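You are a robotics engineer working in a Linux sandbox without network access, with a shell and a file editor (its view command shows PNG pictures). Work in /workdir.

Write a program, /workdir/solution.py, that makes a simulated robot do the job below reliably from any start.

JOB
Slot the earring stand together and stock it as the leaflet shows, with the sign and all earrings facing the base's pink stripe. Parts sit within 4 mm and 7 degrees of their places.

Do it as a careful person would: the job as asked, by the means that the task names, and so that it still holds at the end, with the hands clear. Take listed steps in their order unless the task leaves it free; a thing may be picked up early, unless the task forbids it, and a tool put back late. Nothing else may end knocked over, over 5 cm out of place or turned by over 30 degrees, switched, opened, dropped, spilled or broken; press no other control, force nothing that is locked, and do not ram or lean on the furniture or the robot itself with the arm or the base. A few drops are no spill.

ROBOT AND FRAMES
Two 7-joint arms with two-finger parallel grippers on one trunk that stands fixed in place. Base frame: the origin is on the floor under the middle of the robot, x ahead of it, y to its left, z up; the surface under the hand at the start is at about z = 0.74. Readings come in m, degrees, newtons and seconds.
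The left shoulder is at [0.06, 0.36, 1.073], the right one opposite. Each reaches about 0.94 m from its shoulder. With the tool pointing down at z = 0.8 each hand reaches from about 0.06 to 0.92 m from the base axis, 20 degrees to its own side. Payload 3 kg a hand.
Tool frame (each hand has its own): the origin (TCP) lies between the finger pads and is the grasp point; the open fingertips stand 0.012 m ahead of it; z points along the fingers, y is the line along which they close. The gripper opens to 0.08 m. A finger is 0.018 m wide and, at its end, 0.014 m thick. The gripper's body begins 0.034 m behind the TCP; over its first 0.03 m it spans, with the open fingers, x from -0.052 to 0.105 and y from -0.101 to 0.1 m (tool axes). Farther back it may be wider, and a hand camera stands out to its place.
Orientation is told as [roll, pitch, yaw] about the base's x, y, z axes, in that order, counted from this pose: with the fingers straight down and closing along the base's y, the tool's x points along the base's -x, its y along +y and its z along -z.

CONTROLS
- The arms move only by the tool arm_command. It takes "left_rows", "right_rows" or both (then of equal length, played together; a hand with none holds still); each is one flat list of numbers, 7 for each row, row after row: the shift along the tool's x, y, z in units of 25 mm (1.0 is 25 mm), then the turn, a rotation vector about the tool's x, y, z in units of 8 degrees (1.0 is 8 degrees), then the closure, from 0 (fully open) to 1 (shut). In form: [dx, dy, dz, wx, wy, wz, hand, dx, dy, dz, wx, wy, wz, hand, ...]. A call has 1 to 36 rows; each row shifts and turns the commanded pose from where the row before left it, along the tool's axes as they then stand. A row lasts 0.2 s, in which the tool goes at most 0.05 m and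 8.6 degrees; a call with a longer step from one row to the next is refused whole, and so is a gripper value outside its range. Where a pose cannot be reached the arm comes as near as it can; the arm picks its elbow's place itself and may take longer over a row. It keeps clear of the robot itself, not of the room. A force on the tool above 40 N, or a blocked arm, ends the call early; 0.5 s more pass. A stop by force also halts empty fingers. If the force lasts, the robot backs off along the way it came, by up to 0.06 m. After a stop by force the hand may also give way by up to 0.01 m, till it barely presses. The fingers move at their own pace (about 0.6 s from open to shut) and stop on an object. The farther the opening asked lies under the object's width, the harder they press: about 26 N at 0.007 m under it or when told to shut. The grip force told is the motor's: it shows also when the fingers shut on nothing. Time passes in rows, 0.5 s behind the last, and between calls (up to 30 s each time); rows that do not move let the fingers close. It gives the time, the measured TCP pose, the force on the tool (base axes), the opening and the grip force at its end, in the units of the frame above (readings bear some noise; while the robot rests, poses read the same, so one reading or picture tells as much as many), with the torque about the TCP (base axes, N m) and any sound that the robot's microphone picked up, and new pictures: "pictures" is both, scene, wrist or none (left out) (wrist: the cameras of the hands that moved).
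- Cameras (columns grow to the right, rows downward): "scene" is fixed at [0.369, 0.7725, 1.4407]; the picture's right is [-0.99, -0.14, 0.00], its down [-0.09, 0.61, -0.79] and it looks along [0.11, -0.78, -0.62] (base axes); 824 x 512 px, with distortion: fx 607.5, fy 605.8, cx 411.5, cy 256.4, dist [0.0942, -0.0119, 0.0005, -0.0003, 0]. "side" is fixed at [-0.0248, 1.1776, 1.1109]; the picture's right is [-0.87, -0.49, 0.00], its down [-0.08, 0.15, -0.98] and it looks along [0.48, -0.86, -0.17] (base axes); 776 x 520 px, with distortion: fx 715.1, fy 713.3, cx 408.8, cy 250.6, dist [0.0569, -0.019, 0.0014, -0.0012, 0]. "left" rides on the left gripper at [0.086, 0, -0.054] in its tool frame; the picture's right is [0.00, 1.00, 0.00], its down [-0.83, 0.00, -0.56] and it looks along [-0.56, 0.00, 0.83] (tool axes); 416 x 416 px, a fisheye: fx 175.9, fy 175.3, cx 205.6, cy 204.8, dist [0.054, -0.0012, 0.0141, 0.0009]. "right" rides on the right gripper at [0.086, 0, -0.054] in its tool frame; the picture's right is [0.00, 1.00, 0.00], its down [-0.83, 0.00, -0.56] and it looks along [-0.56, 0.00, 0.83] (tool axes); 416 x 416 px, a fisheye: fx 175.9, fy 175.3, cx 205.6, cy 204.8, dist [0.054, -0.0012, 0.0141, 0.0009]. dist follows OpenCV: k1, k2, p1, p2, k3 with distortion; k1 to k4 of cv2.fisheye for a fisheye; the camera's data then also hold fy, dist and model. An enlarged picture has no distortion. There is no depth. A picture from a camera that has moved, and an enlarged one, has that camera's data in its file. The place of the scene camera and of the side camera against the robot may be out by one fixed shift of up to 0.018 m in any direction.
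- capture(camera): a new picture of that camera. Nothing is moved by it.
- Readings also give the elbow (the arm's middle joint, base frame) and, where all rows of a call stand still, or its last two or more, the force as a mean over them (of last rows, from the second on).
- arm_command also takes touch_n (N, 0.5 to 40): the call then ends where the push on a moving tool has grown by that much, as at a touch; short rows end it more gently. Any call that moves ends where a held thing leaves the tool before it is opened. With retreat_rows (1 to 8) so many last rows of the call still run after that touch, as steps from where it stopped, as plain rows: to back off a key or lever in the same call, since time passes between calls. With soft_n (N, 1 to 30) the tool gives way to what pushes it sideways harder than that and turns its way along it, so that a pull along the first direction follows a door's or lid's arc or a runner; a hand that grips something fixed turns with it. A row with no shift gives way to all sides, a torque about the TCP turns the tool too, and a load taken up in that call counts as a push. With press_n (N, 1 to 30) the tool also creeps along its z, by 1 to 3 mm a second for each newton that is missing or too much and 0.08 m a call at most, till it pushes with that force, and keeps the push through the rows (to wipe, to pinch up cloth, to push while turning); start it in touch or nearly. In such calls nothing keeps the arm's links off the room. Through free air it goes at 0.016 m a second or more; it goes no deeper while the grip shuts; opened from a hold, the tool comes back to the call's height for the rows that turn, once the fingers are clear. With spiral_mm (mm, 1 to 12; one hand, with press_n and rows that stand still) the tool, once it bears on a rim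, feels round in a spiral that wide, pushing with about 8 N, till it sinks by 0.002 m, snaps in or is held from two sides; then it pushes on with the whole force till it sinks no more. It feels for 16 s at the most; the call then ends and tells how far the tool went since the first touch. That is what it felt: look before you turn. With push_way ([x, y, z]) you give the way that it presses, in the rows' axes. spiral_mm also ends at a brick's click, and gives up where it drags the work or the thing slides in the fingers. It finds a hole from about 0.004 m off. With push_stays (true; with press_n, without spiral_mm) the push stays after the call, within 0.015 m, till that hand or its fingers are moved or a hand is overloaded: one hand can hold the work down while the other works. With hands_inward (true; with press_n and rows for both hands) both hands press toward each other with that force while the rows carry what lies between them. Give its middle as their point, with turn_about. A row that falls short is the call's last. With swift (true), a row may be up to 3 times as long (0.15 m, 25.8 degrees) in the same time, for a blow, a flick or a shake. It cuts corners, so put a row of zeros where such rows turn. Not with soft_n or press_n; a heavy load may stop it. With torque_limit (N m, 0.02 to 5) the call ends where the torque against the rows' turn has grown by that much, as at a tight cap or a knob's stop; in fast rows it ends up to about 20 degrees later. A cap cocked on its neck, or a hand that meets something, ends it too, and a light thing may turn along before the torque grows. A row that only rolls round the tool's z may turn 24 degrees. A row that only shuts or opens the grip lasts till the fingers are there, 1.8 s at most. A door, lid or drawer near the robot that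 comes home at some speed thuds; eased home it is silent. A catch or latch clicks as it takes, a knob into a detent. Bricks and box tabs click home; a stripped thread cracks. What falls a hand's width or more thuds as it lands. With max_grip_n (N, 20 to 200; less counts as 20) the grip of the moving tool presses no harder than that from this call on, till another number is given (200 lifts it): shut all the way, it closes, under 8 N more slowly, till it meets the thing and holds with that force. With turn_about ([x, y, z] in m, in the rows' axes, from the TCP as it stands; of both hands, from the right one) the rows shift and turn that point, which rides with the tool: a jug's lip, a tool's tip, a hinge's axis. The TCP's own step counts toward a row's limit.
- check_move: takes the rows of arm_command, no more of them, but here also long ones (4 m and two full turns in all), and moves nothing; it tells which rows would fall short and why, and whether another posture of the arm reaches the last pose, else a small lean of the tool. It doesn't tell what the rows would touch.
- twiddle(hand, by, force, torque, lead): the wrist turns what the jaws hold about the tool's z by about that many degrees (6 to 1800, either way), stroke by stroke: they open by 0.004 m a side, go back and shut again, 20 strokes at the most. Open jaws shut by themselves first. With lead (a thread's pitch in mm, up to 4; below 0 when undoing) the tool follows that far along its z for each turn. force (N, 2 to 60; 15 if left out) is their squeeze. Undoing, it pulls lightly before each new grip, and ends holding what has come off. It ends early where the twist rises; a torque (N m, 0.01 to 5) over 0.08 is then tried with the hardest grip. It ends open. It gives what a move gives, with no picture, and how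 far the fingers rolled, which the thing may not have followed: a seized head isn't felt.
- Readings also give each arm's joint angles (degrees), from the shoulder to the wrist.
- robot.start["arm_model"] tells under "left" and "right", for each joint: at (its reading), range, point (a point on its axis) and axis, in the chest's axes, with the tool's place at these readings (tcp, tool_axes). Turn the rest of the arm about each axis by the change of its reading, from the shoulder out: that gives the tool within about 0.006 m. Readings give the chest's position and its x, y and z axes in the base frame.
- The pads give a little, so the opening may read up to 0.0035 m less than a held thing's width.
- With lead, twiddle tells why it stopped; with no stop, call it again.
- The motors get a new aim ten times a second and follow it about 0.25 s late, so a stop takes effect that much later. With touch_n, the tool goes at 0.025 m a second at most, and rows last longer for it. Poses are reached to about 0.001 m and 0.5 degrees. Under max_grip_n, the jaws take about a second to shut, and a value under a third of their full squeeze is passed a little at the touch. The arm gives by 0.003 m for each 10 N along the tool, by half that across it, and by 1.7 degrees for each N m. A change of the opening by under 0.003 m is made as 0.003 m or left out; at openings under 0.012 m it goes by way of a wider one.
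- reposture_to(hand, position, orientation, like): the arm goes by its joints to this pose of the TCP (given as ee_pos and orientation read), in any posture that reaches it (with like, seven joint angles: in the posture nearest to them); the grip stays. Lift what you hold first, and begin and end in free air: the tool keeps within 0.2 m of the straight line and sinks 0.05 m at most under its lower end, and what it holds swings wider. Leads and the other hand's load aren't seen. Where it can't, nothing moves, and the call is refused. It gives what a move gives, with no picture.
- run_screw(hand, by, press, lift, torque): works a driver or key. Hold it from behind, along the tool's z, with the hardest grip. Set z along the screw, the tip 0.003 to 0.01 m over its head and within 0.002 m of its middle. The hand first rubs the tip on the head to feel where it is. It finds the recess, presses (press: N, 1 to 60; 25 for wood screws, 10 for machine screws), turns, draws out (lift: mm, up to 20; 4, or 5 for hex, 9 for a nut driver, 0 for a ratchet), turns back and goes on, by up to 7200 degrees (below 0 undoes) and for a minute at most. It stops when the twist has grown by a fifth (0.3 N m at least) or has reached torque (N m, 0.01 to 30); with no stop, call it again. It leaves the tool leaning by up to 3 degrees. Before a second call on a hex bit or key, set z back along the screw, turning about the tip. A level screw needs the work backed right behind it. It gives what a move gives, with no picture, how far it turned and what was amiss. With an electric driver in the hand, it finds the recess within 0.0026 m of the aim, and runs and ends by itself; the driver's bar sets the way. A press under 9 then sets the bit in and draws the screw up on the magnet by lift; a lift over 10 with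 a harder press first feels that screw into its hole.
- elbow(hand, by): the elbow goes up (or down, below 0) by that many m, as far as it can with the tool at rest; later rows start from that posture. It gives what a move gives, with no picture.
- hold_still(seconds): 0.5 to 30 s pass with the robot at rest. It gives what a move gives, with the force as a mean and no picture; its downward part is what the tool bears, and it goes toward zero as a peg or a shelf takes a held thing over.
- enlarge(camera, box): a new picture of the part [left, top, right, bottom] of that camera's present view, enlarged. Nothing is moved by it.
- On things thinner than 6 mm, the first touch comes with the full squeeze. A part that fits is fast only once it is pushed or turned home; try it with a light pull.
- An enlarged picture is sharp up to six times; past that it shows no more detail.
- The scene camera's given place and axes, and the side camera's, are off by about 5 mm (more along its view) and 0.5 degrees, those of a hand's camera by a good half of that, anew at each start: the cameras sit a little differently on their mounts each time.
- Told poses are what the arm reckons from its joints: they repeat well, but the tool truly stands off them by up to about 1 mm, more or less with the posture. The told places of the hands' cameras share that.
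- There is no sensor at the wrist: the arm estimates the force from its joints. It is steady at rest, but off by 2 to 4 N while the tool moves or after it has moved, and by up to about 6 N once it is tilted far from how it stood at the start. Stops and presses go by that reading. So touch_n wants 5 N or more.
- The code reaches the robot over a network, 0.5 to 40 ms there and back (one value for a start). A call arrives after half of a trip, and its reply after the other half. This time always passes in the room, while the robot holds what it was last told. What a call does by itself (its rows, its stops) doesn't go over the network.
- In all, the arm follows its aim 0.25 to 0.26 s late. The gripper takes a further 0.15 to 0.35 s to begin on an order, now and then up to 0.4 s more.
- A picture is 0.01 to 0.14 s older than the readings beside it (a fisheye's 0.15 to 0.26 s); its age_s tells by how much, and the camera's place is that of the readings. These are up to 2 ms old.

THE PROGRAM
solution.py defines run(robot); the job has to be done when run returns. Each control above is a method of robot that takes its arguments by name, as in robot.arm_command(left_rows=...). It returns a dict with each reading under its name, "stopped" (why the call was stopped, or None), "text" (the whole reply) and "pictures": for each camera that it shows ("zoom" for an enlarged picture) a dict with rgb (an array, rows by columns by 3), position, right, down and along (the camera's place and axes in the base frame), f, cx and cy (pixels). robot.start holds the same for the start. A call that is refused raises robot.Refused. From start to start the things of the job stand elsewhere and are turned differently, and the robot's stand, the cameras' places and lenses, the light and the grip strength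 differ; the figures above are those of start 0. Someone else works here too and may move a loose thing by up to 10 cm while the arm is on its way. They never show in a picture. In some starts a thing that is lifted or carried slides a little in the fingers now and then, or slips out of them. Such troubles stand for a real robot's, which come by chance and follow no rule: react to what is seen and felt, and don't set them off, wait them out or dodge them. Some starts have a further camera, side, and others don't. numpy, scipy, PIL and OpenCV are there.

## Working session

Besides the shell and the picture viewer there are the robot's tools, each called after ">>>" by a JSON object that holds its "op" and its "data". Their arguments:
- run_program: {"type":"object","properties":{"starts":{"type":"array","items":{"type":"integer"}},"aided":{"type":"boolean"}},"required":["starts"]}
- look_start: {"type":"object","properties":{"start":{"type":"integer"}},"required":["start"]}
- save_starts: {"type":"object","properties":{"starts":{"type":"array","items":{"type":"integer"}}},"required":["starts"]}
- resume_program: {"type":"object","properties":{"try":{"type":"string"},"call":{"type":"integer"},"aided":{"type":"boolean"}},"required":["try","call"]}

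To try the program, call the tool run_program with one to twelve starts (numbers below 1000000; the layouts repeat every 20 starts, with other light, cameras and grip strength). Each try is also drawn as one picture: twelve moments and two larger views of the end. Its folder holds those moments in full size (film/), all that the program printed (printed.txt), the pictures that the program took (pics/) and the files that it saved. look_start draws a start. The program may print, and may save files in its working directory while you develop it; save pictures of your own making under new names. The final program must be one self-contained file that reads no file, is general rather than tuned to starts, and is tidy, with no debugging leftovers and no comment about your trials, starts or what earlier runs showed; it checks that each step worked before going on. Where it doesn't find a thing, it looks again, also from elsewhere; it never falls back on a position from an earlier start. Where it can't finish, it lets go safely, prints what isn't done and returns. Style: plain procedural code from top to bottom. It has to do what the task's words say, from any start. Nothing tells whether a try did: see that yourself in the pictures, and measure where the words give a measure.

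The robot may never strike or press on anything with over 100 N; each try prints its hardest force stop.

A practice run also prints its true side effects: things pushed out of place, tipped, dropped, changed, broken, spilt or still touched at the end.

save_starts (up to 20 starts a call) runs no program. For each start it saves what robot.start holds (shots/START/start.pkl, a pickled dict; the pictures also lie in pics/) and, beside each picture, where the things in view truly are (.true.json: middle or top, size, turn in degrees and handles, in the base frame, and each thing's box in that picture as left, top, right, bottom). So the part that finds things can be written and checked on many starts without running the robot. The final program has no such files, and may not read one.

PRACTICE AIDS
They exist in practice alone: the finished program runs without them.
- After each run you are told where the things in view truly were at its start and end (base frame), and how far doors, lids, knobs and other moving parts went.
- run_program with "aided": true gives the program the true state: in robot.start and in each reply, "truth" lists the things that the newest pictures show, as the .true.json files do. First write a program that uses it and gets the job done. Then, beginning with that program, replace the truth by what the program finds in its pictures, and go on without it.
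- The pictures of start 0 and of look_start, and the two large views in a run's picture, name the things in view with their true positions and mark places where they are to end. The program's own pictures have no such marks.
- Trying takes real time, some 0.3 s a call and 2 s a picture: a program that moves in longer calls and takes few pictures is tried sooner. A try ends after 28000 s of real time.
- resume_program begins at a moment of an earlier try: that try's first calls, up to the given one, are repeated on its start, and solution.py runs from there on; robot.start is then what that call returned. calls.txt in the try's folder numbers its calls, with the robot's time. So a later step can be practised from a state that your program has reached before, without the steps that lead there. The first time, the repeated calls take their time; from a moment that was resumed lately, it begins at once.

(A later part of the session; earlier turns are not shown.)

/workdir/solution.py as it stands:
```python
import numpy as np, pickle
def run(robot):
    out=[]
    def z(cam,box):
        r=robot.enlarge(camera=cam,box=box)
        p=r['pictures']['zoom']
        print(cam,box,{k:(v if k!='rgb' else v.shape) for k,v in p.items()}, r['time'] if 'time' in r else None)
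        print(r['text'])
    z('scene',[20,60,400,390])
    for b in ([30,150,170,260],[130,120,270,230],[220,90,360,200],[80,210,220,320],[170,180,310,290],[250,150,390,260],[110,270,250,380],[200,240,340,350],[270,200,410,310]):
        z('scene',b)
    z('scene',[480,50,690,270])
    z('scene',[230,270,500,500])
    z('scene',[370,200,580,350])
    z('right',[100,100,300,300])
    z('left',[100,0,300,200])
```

View /workdir/runs/002_start6/film.png

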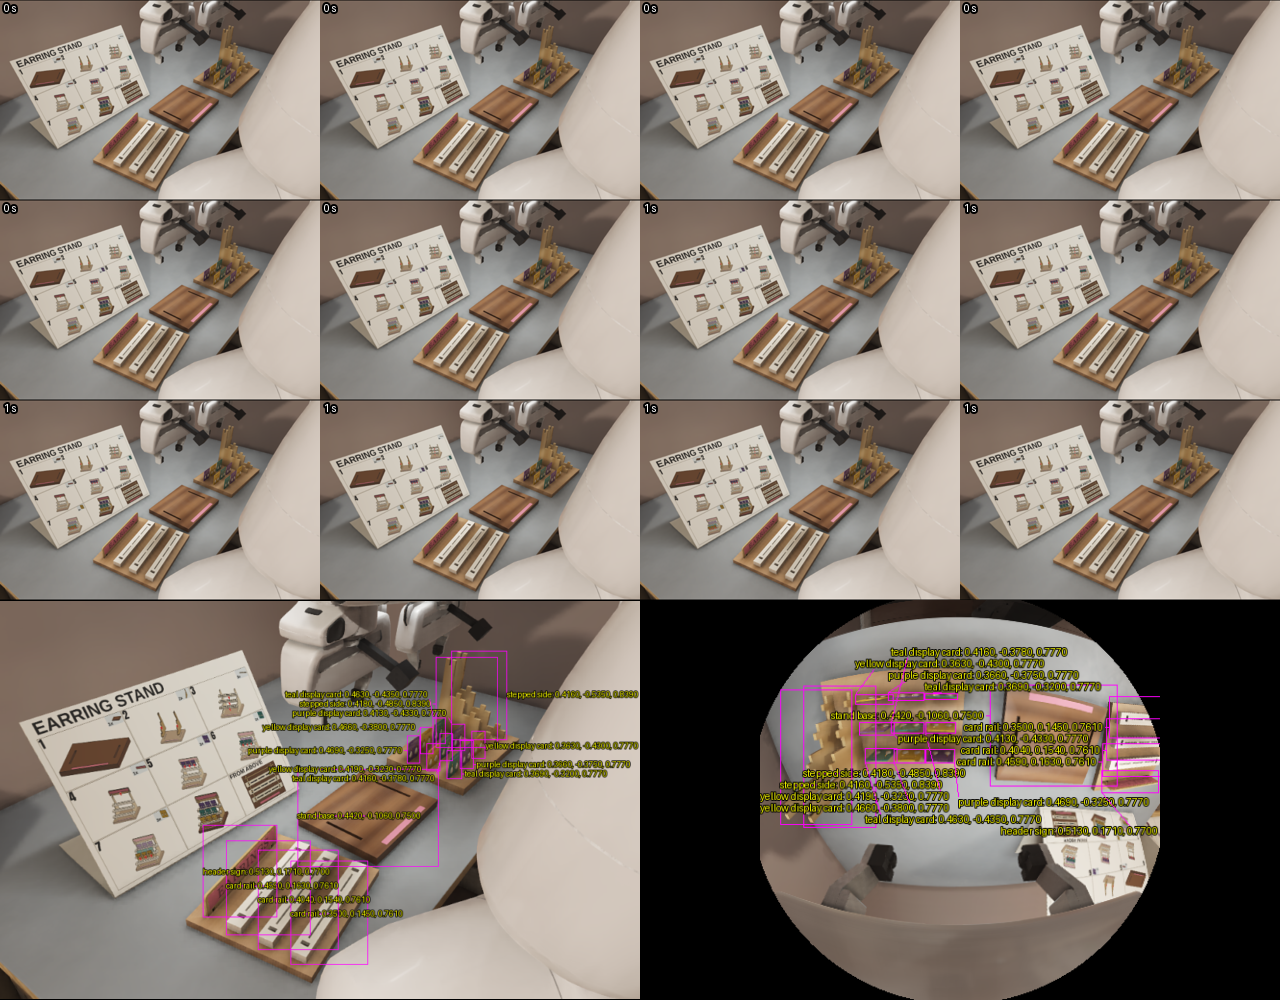

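```bash
cd /workdir; cat > my/mont.py <<'E'
import sys, cv2, numpy as np
out=sys.argv[1]; n=int(sys.argv[2]); sc=float(sys.argv[3]); fs=sys.argv[4:]
ims=[cv2.imread(f) for f in fs]
ims=[cv2.resize(i,None,fx=sc,fy=sc,interpolation=cv2.INTER_CUBIC if sc>1 else cv2.INTER_AREA) for i in ims]
H=max(i.shape[0] for i in ims); W=max(i.shape[1] for i in ims)
rows=(len(ims)+n-1)//n
m=np.zeros((H*rows,W*n,3),np.uint8)
for k,i in enumerate(ims):
    m[k//n*H:k//n*H+i.shape[0],k%n*W:k%n*W+i.shape[1]]=i
    cv2.putText(m,fs[k].split('/')[-1][:-4],(k%n*W+3,k//n*H+14),0,0.45,(0,255,0),1)
cv2.imwrite(out,m)
E
P=runs/002_start6/pics; python3 my/mont.py my/a.png 2 1 $P/00[1-6]_zoom.png;  python3 my/mont.py my/b.png 2 1 $P/00[7-9]_zoom.png $P/010_zoom.png; python3 my/mont.py my/c.png 2 1 $P/01[1-4]_zoom.png
```

```text
(no output)
```

View /workdir/my/a.png

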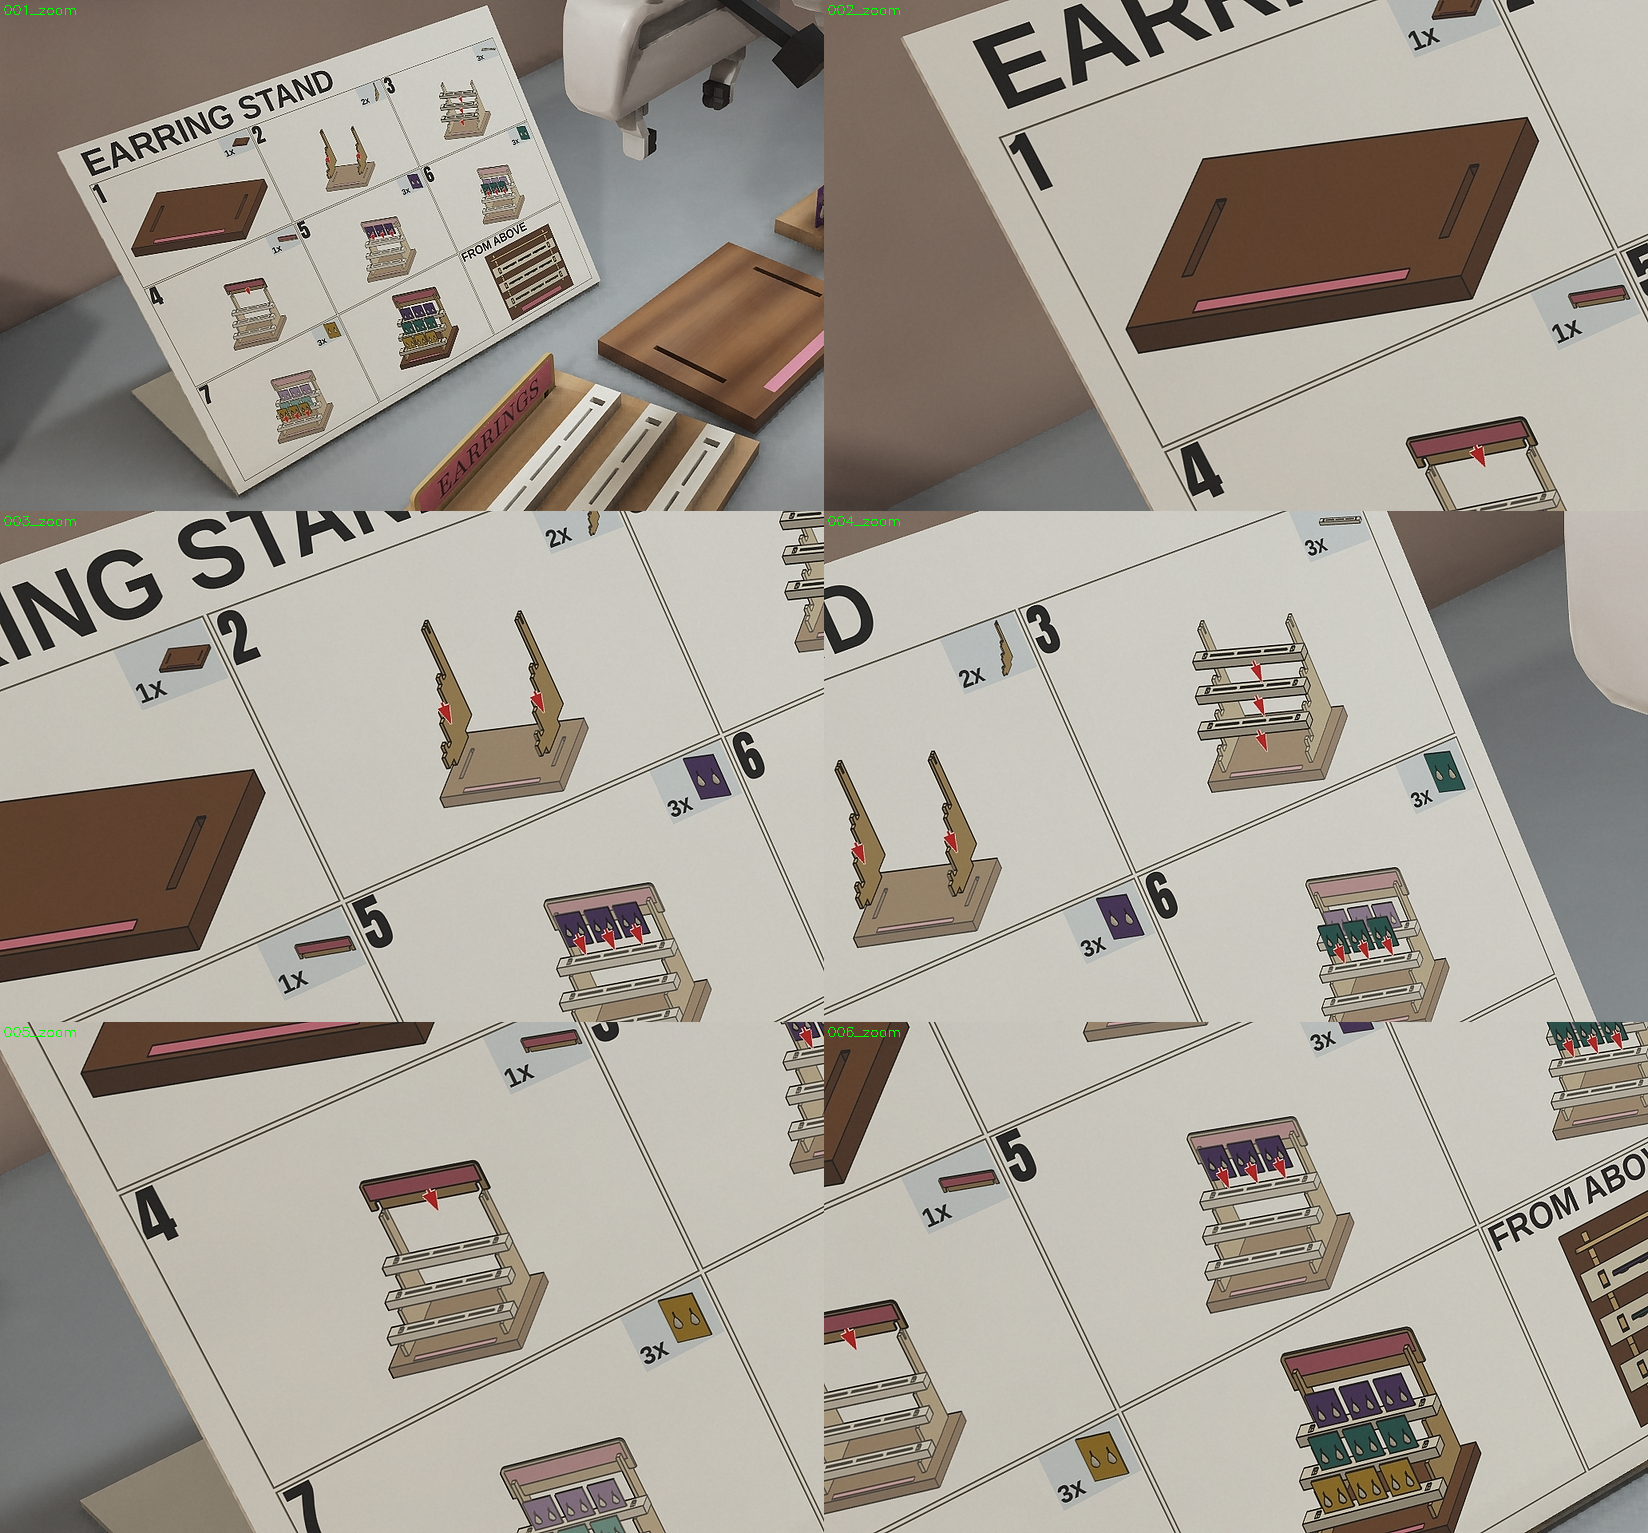

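View /workdir/my/b.png

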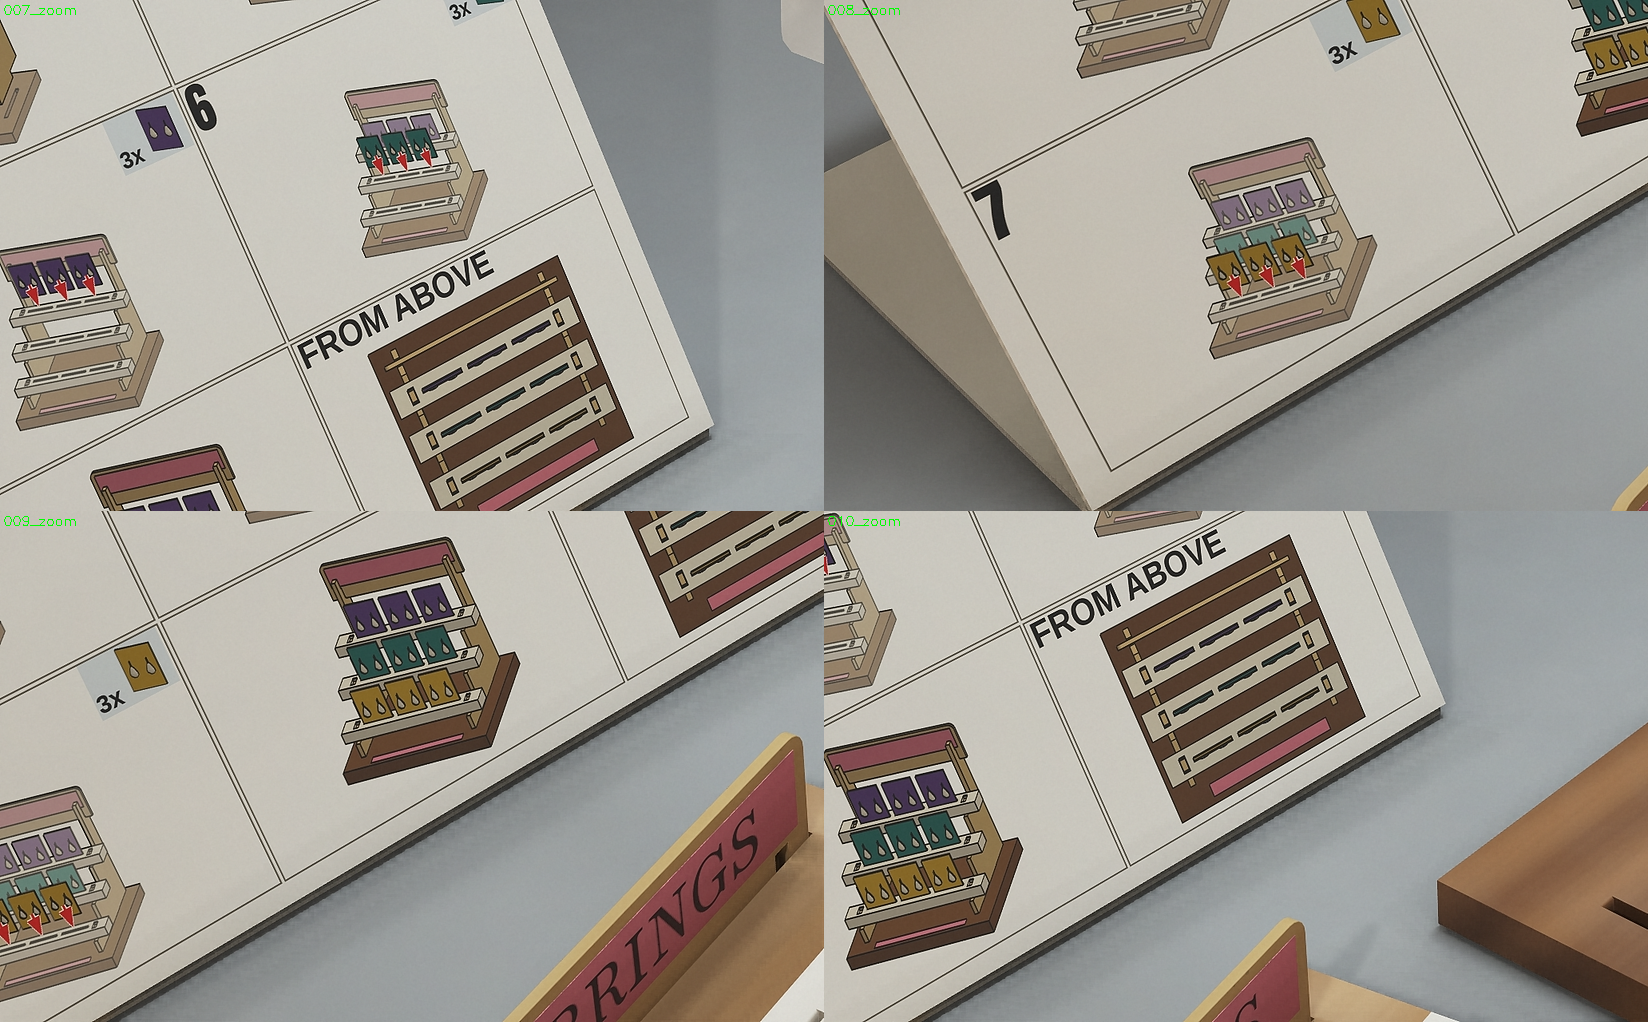

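View /workdir/my/c.png

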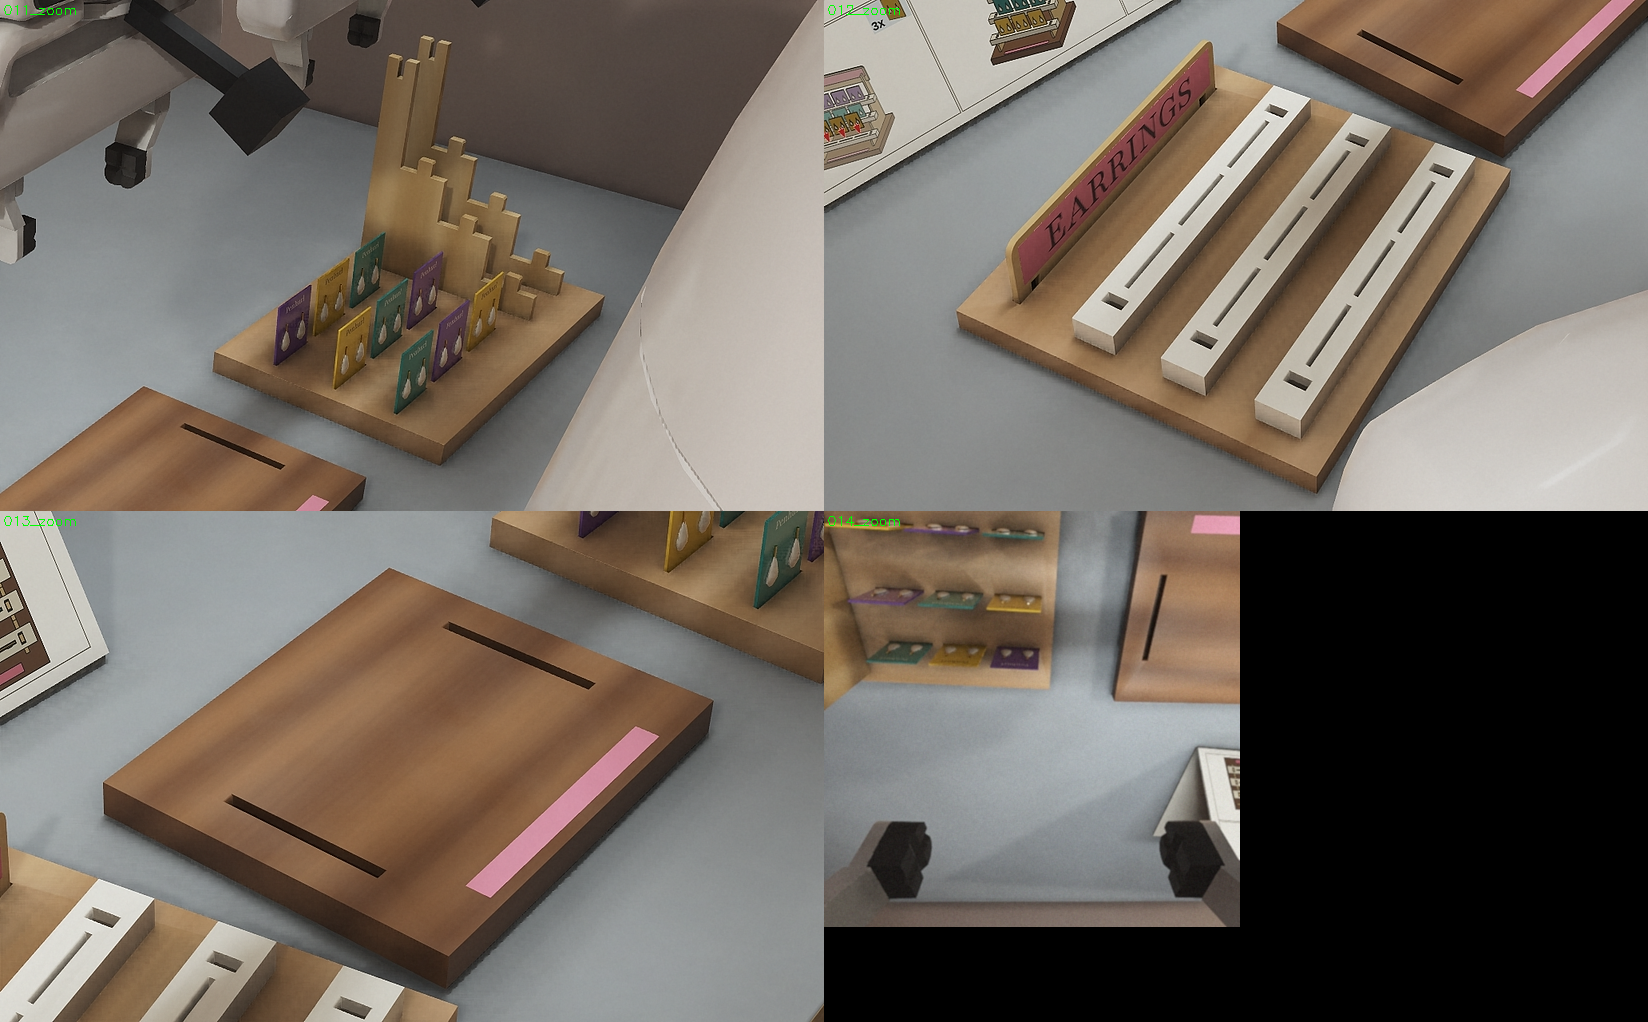

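```bash
cd /workdir; cat > my/explib.py <<'E'
import numpy as np, pickle, time
from scipy.spatial.transform import Rotation as Rot
R0=np.diag([-1.,1,-1])
S={}
LOG=[]
def rz(a): return Rot.from_euler('z',a,degrees=True).as_matrix()
def ori(rpy): return Rot.from_euler('xyz',rpy,degrees=True).as_matrix()@R0
def upd(r):
    for k,v in r.items():
        if k not in('pictures','text'): S[k]=v
    return r
def pose(h): return np.array(S[h+'_ee_pos']),ori(S[h+'_orientation'])
GRIP={'left':0.,'right':0.}
def rows_to(p0,Ra,p1,Rb,grip,step=0.04,n=None):
    rv=Rot.from_matrix(Ra.T@Rb).as_rotvec()
    n=n or max(1,int(np.ceil(max(np.linalg.norm(p1-p0)/step,np.degrees(np.linalg.norm(rv))/8))))
    rows=[];R=Ra
    for i in range(n):
        rows+=list(R.T@(p1-p0)/n/0.025)+list(np.degrees(rv)/n/8)+[grip]
        R=R@Rot.from_rotvec(rv/n).as_matrix()
    return [float(x) for x in rows]
def go(robot,h,p,rpy,step=0.04,**kw):
    p0,Ra=pose(h)
    rows=rows_to(p0,Ra,np.array(p,float),ori(rpy),GRIP[h],step)
    for i in range(0,len(rows),252):
        r=upd(robot.arm_command(**{h+'_rows':rows[i:i+252]},**kw))
    print('go',h,np.round(p,4),rpy,'->',S[h+'_ee_pos'],S[h+'_orientation'],'F',S[h+'_contact_force'],'gap',S[h+'_finger_gap'],r['stopped'],S['time'],S[h+'_joint angles'])
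    return r
def grip(robot,h,gap,**kw):
    GRIP[h]=float(np.clip(1-gap/0.08,0,1))
    r=upd(robot.arm_command(**{h+'_rows':[0,0,0,0,0,0,GRIP[h]]},**kw))
    print('grip',h,gap,S[h+'_finger_gap'],S[h+'_gripper_force'],'F',S[h+'_contact_force'],S[h+'_ee_pos'],S['time'])
    return r
CAM={}
def fish(c,P):
    R=np.array([c['right'],c['down'],c['along']]); X=(np.atleast_2d(P)-c['position'])@R.T
    r=np.hypot(X[:,0],X[:,1]); th=np.arctan2(r,X[:,2]); k=c['dist']
    if c['model']=='fisheye': d=th*(1+k[0]*th**2+k[1]*th**4+k[2]*th**6+k[3]*th**8)/np.maximum(r,1e-12)
    else:
        q=(r/X[:,2])**2; d=(1+k[0]*q+k[1]*q*q)/X[:,2]
    return np.c_[c['cx']+c['f']*d*X[:,0],c['cy']+c['fy']*d*X[:,1]]
def keep(tag,cam,p):
    LOG.append(dict(tag=tag,cam=cam,pic=p,S={k:v for k,v in S.items() if k!='arm_model'}))
def cap(robot,cam,tag=''):
    r=robot.capture(camera=cam); p=r['pictures'][cam]; CAM[cam]=p; keep(tag,cam,p); return p
def zoom(robot,cam,P,half,tag=''):
    u,v=fish(CAM[cam],P)[0]; H,W=CAM[cam]['rgb'].shape[:2]
    box=[int(max(0,u-half)),int(max(0,v-half)),int(min(W,u+half)),int(min(H,v+half))]
    r=robot.enlarge(camera=cam,box=box); p=r['pictures']['zoom']; keep(tag,cam,p)
    print('zoom',cam,tag,box,p['f'],p['cx'],p['cy'],p['rgb'].shape); return p
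def dump(): pickle.dump(LOG,open('log.pkl','wb'))
def things(robot):
    t=robot.start['truth']; return t
E
cat > my/e1.py <<'E'
def run(robot):
    upd(robot.start)
    print(robot.start['truth'])
    B=np.array([0.489,-0.088,0.76])
    go(robot,'left',[0.45,0.35,1.0],[0,0,0])
    # calibration views of the base
    for yaw,z in ((0,0.88),(80,0.88),(-80,0.88),(0,0.98)):
        d=rz(yaw)@np.array([-0.04 if z<0.9 else -0.09,0,0])
        go(robot,'right',[B[0]+d[0],B[1]+d[1],z+0.1],[0,0,yaw])
        go(robot,'right',[B[0]+d[0],B[1]+d[1],z],[0,0,yaw])
        robot.hold_still(seconds=0.5)
        cap(robot,'right','base')
        zoom(robot,'right',B,100,'base')
    go(robot,'right',[0.45,-0.2,1.0],[0,0,0])
    go(robot,'right',[0.48,-0.22,0.95],[0,0,-90])
    robot.hold_still(seconds=0.5)
    cap(robot,'right','side')
    zoom(robot,'right',[0.49,-0.44,0.85],60,'side')
    go(robot,'right',[0.40,-0.29,0.86],[0,0,0])
    robot.hold_still(seconds=0.5)
    cap(robot,'right','cards')
    zoom(robot,'right',[0.43,-0.277,0.78],40,'cards')
    zoom(robot,'right',[0.48,-0.33,0.78],90,'cards')
    go(robot,'left',[0.40,0.19,0.88],[0,0,8])
    robot.hold_still(seconds=0.5)
    cap(robot,'left','rails')
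    zoom(robot,'left',[0.42,0.183,0.769],110,'rails')
    zoom(robot,'left',[0.41,0.25,0.769],45,'rails')
    zoom(robot,'left',[0.531,0.199,0.77],80,'sign')
    dump()
E
cat my/explib.py my/e1.py > solution.py
```

```text
(no output)
```

>>> {"op": "run_program", "data": {"starts": [0], "aided": true}}

```text
start 0: the program ran to its end; ended at 38 s after 37 calls; force stops 0; side effects: none; picture: runs/003_start0/film.png
truly, at the start (base frame, m): stand base middle [0.489, -0.088, 0.75], turned -88.0 degrees; stepped side middle [0.489, -0.438, 0.839], turned -89.0 degrees; stepped side middle [0.49, -0.488, 0.839], turned -89.0 degrees; teal display card middle [0.428, -0.277, 0.777], turned -89.0 degrees; purple display card middle [0.429, -0.332, 0.777], turned -89.0 degrees; yellow display card middle [0.43, -0.387, 0.777], turned -89.0 degrees; yellow display card middle [0.478, -0.276, 0.777], turned -89.0 degrees; teal display card middle [0.479, -0.331, 0.777], turned -89.0 degrees; purple display card middle [0.48, -0.386, 0.777], turned -89.0 degrees; purple display card middle [0.528, -0.276, 0.777], turned -89.0 degrees; yellow display card middle [0.529, -0.331, 0.777], turned -89.0 degrees; teal display card middle [0.53, -0.385, 0.777], turned -89.0 degrees; card rail middle [0.368, 0.175, 0.761], turned -82.0 degrees; card rail middle [0.422, 0.183, 0.761], turned -82.0 degrees; card rail middle [0.477, 0.191, 0.761], turned -82.0 degrees; header sign middle [0.531, 0.199, 0.77], turned -82.0 degrees
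truly, at the end (base frame, m): stand base middle [0.489, -0.088, 0.75], turned -88.0 degrees; stepped side middle [0.489, -0.438, 0.839], turned -89.0 degrees; stepped side middle [0.49, -0.488, 0.839], turned -89.0 degrees; teal display card middle [0.428, -0.277, 0.777], turned -89.0 degrees; purple display card middle [0.429, -0.332, 0.777], turned -89.0 degrees; yellow display card middle [0.43, -0.387, 0.777], turned -89.0 degrees; yellow display card middle [0.478, -0.276, 0.777], turned -89.0 degrees; teal display card middle [0.479, -0.331, 0.777], turned -89.0 degrees; purple display card middle [0.48, -0.386, 0.777], turned -89.0 degrees; purple display card middle [0.528, -0.276, 0.777], turned -89.0 degrees; yellow display card middle [0.529, -0.331, 0.777], turned -89.0 degrees; teal display card middle [0.53, -0.385, 0.777], turned -89.0 degrees; card rail middle [0.368, 0.175, 0.761], turned -82.0 degrees; card rail middle [0.422, 0.183, 0.761], turned -82.0 degrees; card rail middle [0.477, 0.191, 0.761], turned -82.0 degrees; header sign middle [0.531, 0.199, 0.77], turned -82.0 degrees
0] F [0.5, 0.1, -0.6] gap 0.0801 None 6.0 [11.2, 7.9, 23.2, 142.2, -6.1, 30.7, 39.4]
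zoom right base [105, 109, 305, 309] 296.3 209.3 197.2 (416, 416, 3)
go right [ 0.4821 -0.1274  0.98  ] [0, 0, 80] -> [0.4821, -0.1269, 0.9796] [-0.1, -0.3, 79.8] F [0.6, 0.1, -0.4] gap 0.0801 None 10.5 [6.5, -4.4, 22.3, 138.1, 2.5, 45.8, -52.7]
go right [ 0.4821 -0.1274  0.88  ] [0, 0, 80] -> [0.4822, -0.1284, 0.8811] [-0.1, 0.3, 80.2] F [-0.5, -0.7, -1.6] gap 0.0801 None 12.4 [6.8, 8.5, 21.3, 141.0, -6.5, 31.3, -46.6]
zoom right base [106, 110, 306, 310] 295.8 206.7 194.8 (416, 416, 3)
go right [ 0.4821 -0.0486  0.98  ] [0, 0, -80] -> [0.4817, -0.0489, 0.9794] [0.0, -0.2, -80.3] F [1.2, -0.9, -1.5] gap 0.0801 None 18.4 [19.8, 2.8, 16.7, 129.7, -1.4, 47.6, 117.7]
go right [ 0.4821 -0.0486  0.88  ] [0, 0, -80] -> [0.4823, -0.0474, 0.8796] [-0.2, 0.2, -79.7] F [-0.6, -0.9, -0.3] gap 0.0801 None 19.5 [27.0, 14.0, 9.2, 132.4, -3.5, 33.9, 118.6]
zoom right base [104, 110, 304, 310] 295.8 211.9 194.6 (416, 416, 3)
go right [ 0.399 -0.088  1.08 ] [0, 0, 0] -> [0.3981, -0.0885, 1.0792] [0.0, -0.3, 0.0] F [1.3, 0.3, -0.7] gap 0.0801 None 23.1 [29.2, -20.5, 9.0, 138.9, 3.4, 61.2, 36.0]
go right [ 0.399 -0.088  0.98 ] [0, 0, 0] -> [0.3985, -0.0877, 0.9812] [0.0, 0.2, -0.3] F [0.2, -0.6, -0.6] gap 0.0801 None 24.2 [28.6, -12.0, 10.3, 146.4, 3.1, 45.6, 36.7]
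zoom right base [105, 100, 305, 300] 296.0 209.3 219.9 (416, 416, 3)
go right [ 0.45 -0.2   1.  ] [0, 0, 0] -> [0.4507, -0.1994, 0.9987] [0.2, 0.2, 0.4] F [0.3, 0.5, -1.3] gap 0.0801 None 27.4 [21.4, -15.8, 0.9, 147.5, 0.6, 48.4, 21.5]
go right [ 0.48 -0.22  0.95] [0, 0, -90] -> [0.4797, -0.2201, 0.9501] [0.0, -0.1, -90.2] F [0.4, 0.0, 1.4] gap 0.0801 None 30.3 [9.4, -7.1, 9.2, 146.7, 1.6, 40.4, 107.4]
zoom right side [150, 234, 270, 354] 437.4 192.3 -73.8 (416, 416, 3)
go right [ 0.4  -0.29  0.86] [0, 0, 0] -> [0.4005, -0.2896, 0.8605] [0.2, -0.4, 0.2] F [1.8, 0.3, -0.1] gap 0.0801 None 34.3 [14.3, -6.7, -2.9, 166.0, -0.6, 20.3, 11.8]
zoom right cards [177, 183, 257, 263] 868.2 147.1 111.0 (416, 416, 3)
zoom right cards [81, 164, 261, 344] 290.7 300.0 80.1 (416, 416, 3)
go left [0.4  0.19 0.88] [0, 0, 8] -> [0.3998, 0.1903, 0.8801] [0.0, -0.2, 7.8] F [1.9, -0.6, 0.0] gap 0.0801 None 37.3 [11.6, -6.3, 15.8, 160.0, 3.6, 25.8, 31.8]
zoom left rails [86, 88, 306, 308] 251.8 230.7 224.3 (416, 416, 3)
zoom left rails [211, 152, 301, 242] 720.1 -22.4 245.0 (416, 416, 3)
zoom left sign [119, 181, 279, 341] 353.1 227.5 54.1 (416, 416, 3)
```

```bash
cd /workdir; head -c 2500 runs/003_start0/printed.txt; ls runs/003_start0; python3 my/mont.py my/a.png 4 1 $(ls runs/003_start0/pics/*.png | grep -v 000_)
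```

```text
[{'name': 'stand base', 'centre': [0.489, -0.088, 0.75], 'size': [0.22, 0.18, 0.02], 'yaw': -88.0, 'tilt': 0, 'foot_top_z': [0.74, 0.76]}, {'name': 'stepped side', 'centre': [0.489, -0.438, 0.839], 'size': [0.006, 0.15, 0.187], 'yaw': -89.0, 'tilt': 0, 'foot_top_z': [0.746, 0.933]}, {'name': 'stepped side', 'centre': [0.49, -0.488, 0.839], 'size': [0.006, 0.15, 0.187], 'yaw': -89.0, 'tilt': 0, 'foot_top_z': [0.746, 0.933]}, {'name': 'teal display card', 'centre': [0.428, -0.277, 0.777], 'size': [0.044, 0.002, 0.058], 'yaw': -89.0, 'tilt': 2, 'foot_top_z': [0.748, 0.806]}, {'name': 'purple display card', 'centre': [0.429, -0.332, 0.777], 'size': [0.044, 0.002, 0.058], 'yaw': -89.0, 'tilt': 2, 'foot_top_z': [0.748, 0.806]}, {'name': 'yellow display card', 'centre': [0.43, -0.387, 0.777], 'size': [0.044, 0.002, 0.058], 'yaw': -89.0, 'tilt': 2, 'foot_top_z': [0.748, 0.806]}, {'name': 'yellow display card', 'centre': [0.478, -0.276, 0.777], 'size': [0.044, 0.002, 0.058], 'yaw': -89.0, 'tilt': 2, 'foot_top_z': [0.748, 0.806]}, {'name': 'teal display card', 'centre': [0.479, -0.331, 0.777], 'size': [0.044, 0.002, 0.058], 'yaw': -89.0, 'tilt': 2, 'foot_top_z': [0.748, 0.806]}, {'name': 'purple display card', 'centre': [0.48, -0.386, 0.777], 'size': [0.044, 0.002, 0.058], 'yaw': -89.0, 'tilt': 2, 'foot_top_z': [0.748, 0.806]}, {'name': 'purple display card', 'centre': [0.528, -0.276, 0.777], 'size': [0.044, 0.002, 0.058], 'yaw': -89.0, 'tilt': 2, 'foot_top_z': [0.748, 0.806]}, {'name': 'yellow display card', 'centre': [0.529, -0.331, 0.777], 'size': [0.044, 0.002, 0.058], 'yaw': -89.0, 'tilt': 2, 'foot_top_z': [0.748, 0.806]}, {'name': 'teal display card', 'centre': [0.53, -0.385, 0.777], 'size': [0.044, 0.002, 0.058], 'yaw': -89.0, 'tilt': 2, 'foot_top_z': [0.748, 0.806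]}, {'name': 'card rail', 'centre': [0.368, 0.175, 0.761], 'size': [0.21, 0.026, 0.015], 'yaw': -82.0, 'tilt': 0, 'foot_top_z': [0.754, 0.769]}, {'name': 'card rail', 'centre': [0.422, 0.183, 0.761], 'size': [0.21, 0.026, 0.015], 'yaw': -82.0, 'tilt': 0, 'foot_top_z': [0.754, 0.769]}, {'name': 'card rail', 'centre': [0.477, 0.191, 0.761], 'size': [0.21, 0.026, 0.015], 'yaw': -82.0, 'tilt': 0, 'foot_top_z': [0.754, 0.769]}, {'name': 'header sign', 'centre': [0.531, 0.199, 0.77], 'size': [0.2, 0.004, 0.052], 'yaw': -82.0, 'tilt': 0, 'foot_top_z': [0.744, 0.796]}]
go left [0.45 0.35 1.  ] [0, 0, 0] -> [0.4492, 0.3495, 0.9995] [-0.1, -0.2, 0.0] F [2.2, -1.8, 0.3] gap 0.0801 None 2.0 [2.6, -22.2, -1.1, 1calls.txt
film
film.png
log.pkl
pics
printed.txt
solution.py
```

View /workdir/my/a.png

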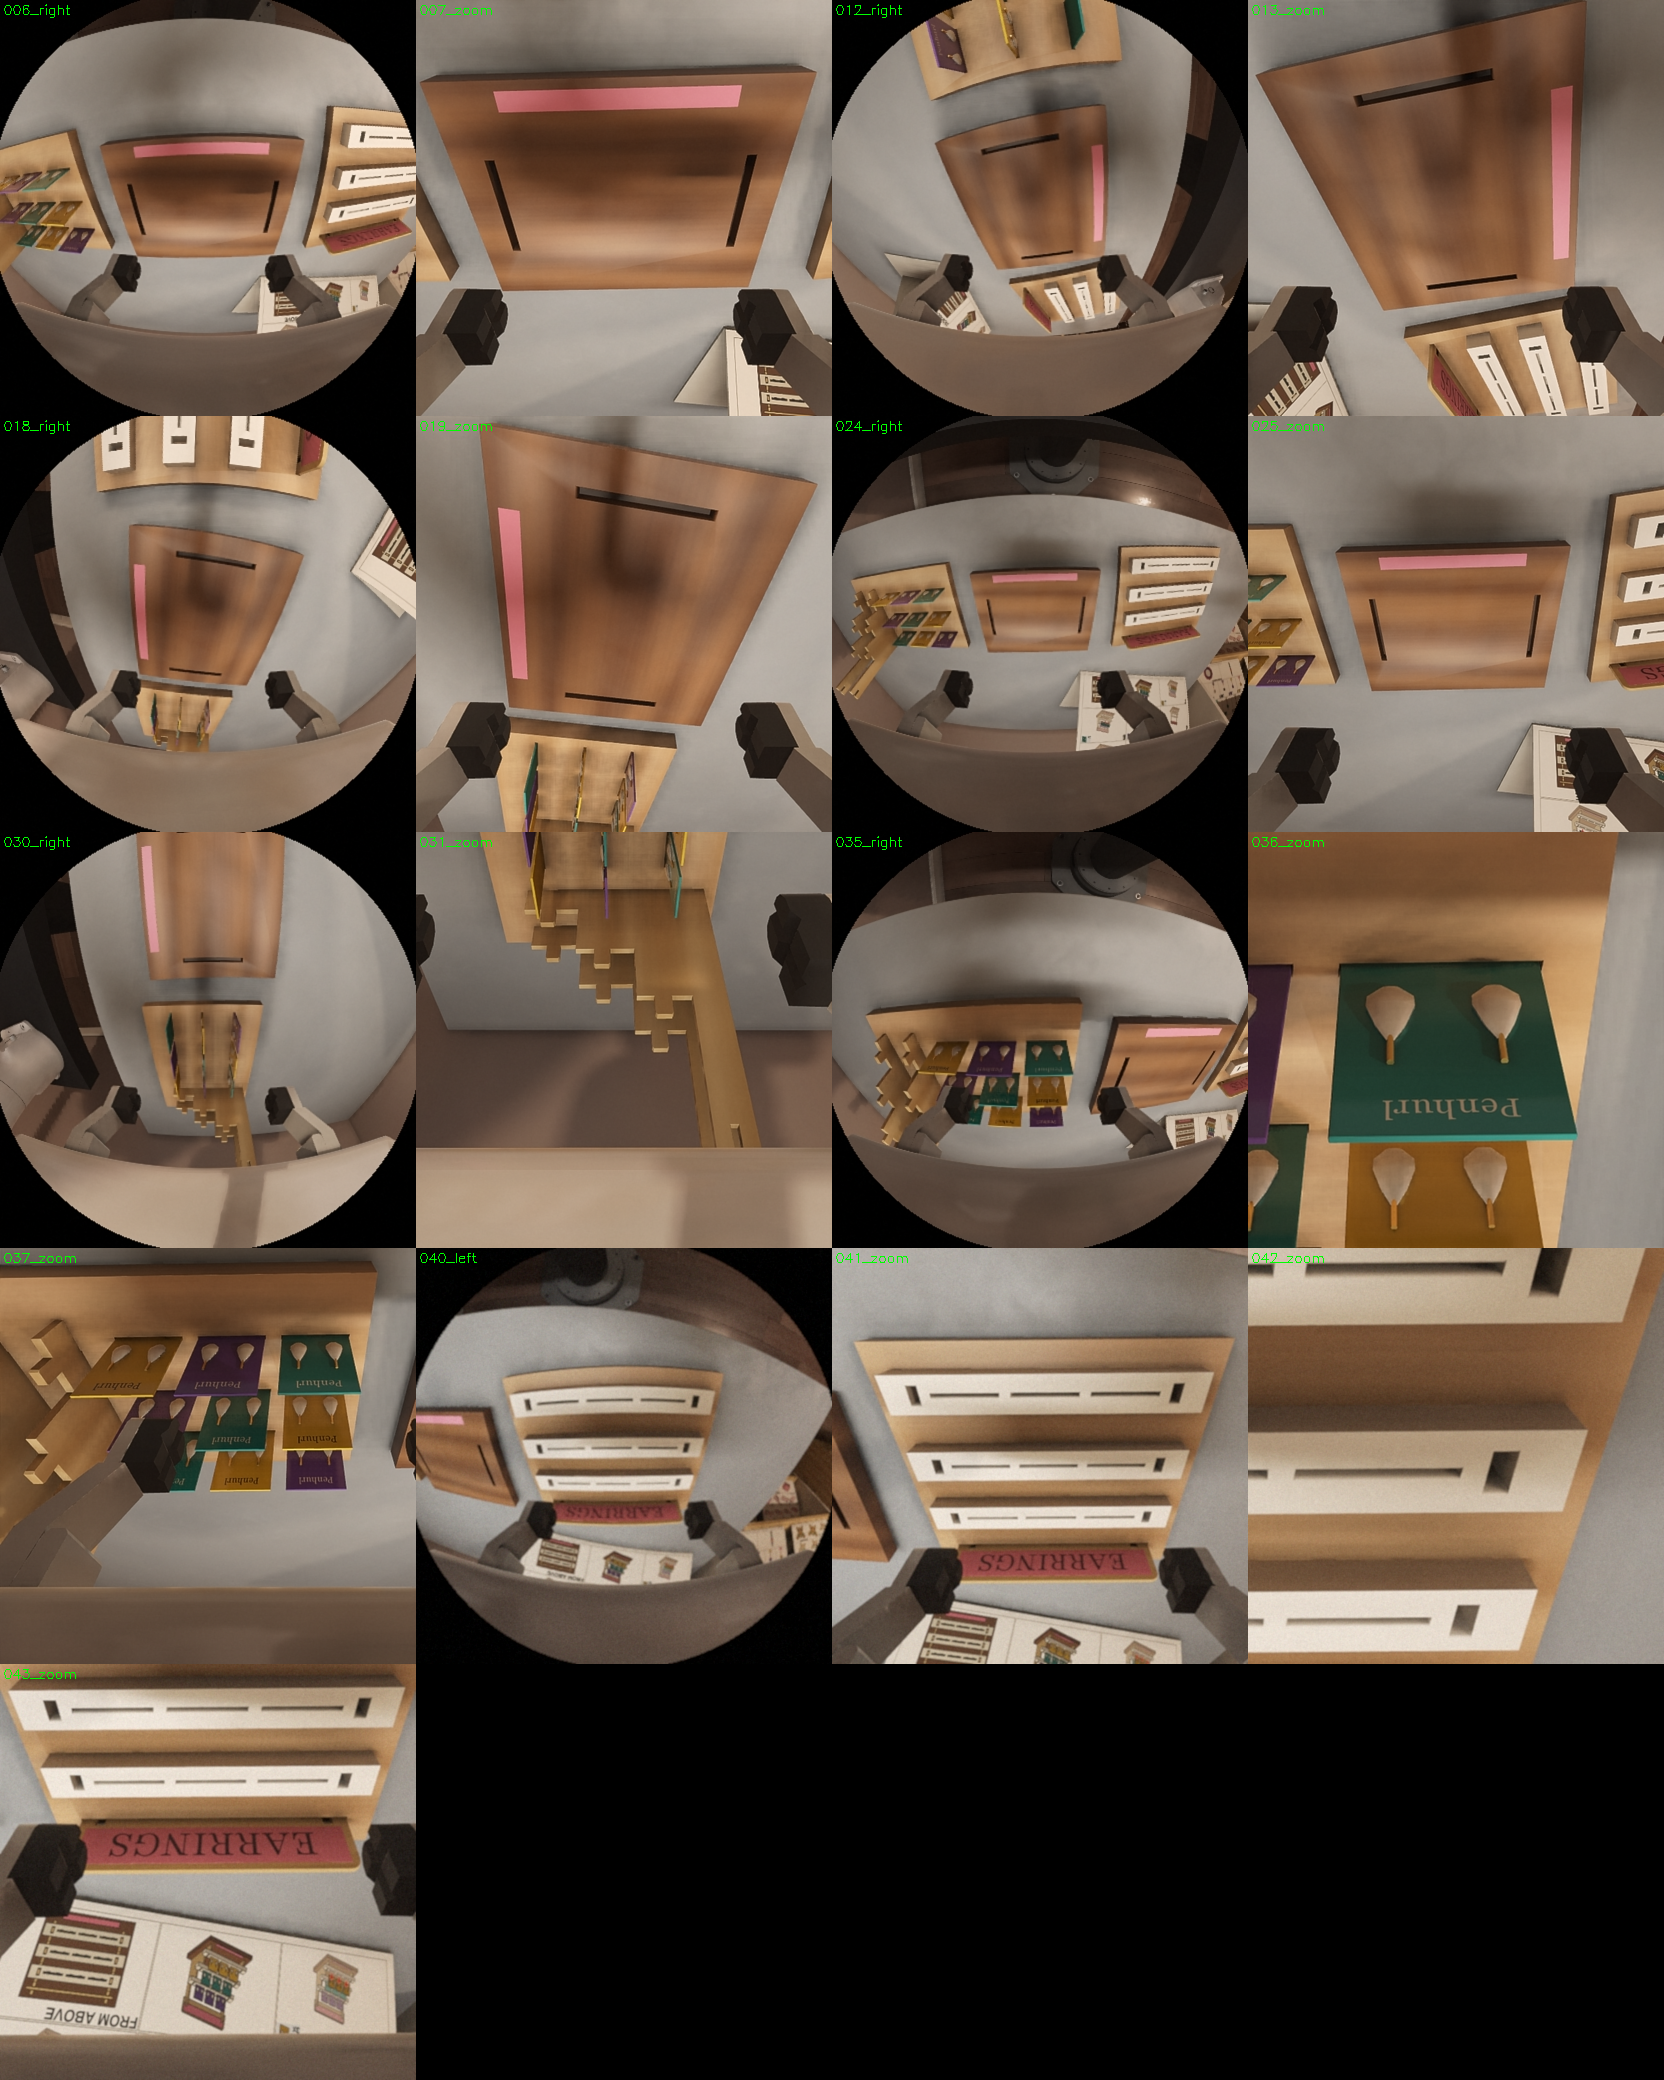

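```bash
cd /workdir; cat > my/rect.py <<'E'
import numpy as np, cv2, json, pickle
def loadpic(path):
    c=json.load(open(path+'.json')); c['rgb']=cv2.imread(path+'.png')[...,::-1]
    for k in('position','right','down','along'): c[k]=np.array(c[k])
    return c
def proj(c,P):
    R=np.array([c['right'],c['down'],c['along']]); X=(np.asarray(P).reshape(-1,3)-c['position'])@R.T
    r=np.hypot(X[:,0],X[:,1]); th=np.arctan2(r,X[:,2]); k=c.get('dist')
    if c.get('model')=='fisheye': d=th*(1+k[0]*th**2+k[1]*th**4+k[2]*th**6+k[3]*th**8)/np.maximum(r,1e-12)
    elif k is not None:
        q=(r/X[:,2])**2; d=(1+k[0]*q+k[1]*q*q)/X[:,2]
    else: d=1/X[:,2]
    return np.c_[c['cx']+c['f']*d*X[:,0],c['cy']+c.get('fy',c['f'])*d*X[:,1]]
def rect(c,o,a,b,ra,rb,res,grid=10):
    """plane picture: columns along a, rows along -b; ranges in mm"""
    A=np.arange(ra[0],ra[1],res);B=np.arange(rb[1],rb[0],-res)
    P=np.array(o)+(A[None,:,None]*np.array(a)+B[:,None,None]*np.array(b))/1000
    uv=proj(c,P).reshape(len(B),len(A),2).astype(np.float32)
    im=cv2.remap(np.ascontiguousarray(c['rgb'][...,::-1]),uv[...,0],uv[...,1],cv2.INTER_CUBIC)
    if grid:
        ov=im.copy()
        for x in range(int(np.ceil(ra[0]/grid))*grid,int(ra[1]),grid):
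            u=int(round((x-ra[0])/res)); cv2.line(ov,(u,0),(u,len(B)),(255,255,0),1); cv2.putText(im,str(x),(u+1,10),0,0.35,(0,255,0),1);cv2.putText(ov,str(x),(u+1,10),0,0.35,(0,255,0),1)
        for y in range(int(np.ceil(rb[0]/grid))*grid,int(rb[1]),grid):
            v=int(round((rb[1]-y)/res)); cv2.line(ov,(0,v),(len(A),v),(255,255,0),1); cv2.putText(im,str(y),(1,v-1),0,0.35,(0,255,0),1);cv2.putText(ov,str(y),(1,v-1),0,0.35,(0,255,0),1)
        im=cv2.addWeighted(im,0.75,ov,0.25,0)
    return im
E
python3 - <<'E'
import sys; sys.path.insert(0,'my')
from rect import *
c=loadpic('runs/002_start6/pics/011_zoom')
y=np.radians(-3)
cv2.imwrite('my/a.png',rect(c,[0.418,-0.482,0.746],[np.cos(y),np.sin(y),0],[0,0,1],(-100,100),(-10,200),0.3))
E
```

```text
(no output)
```

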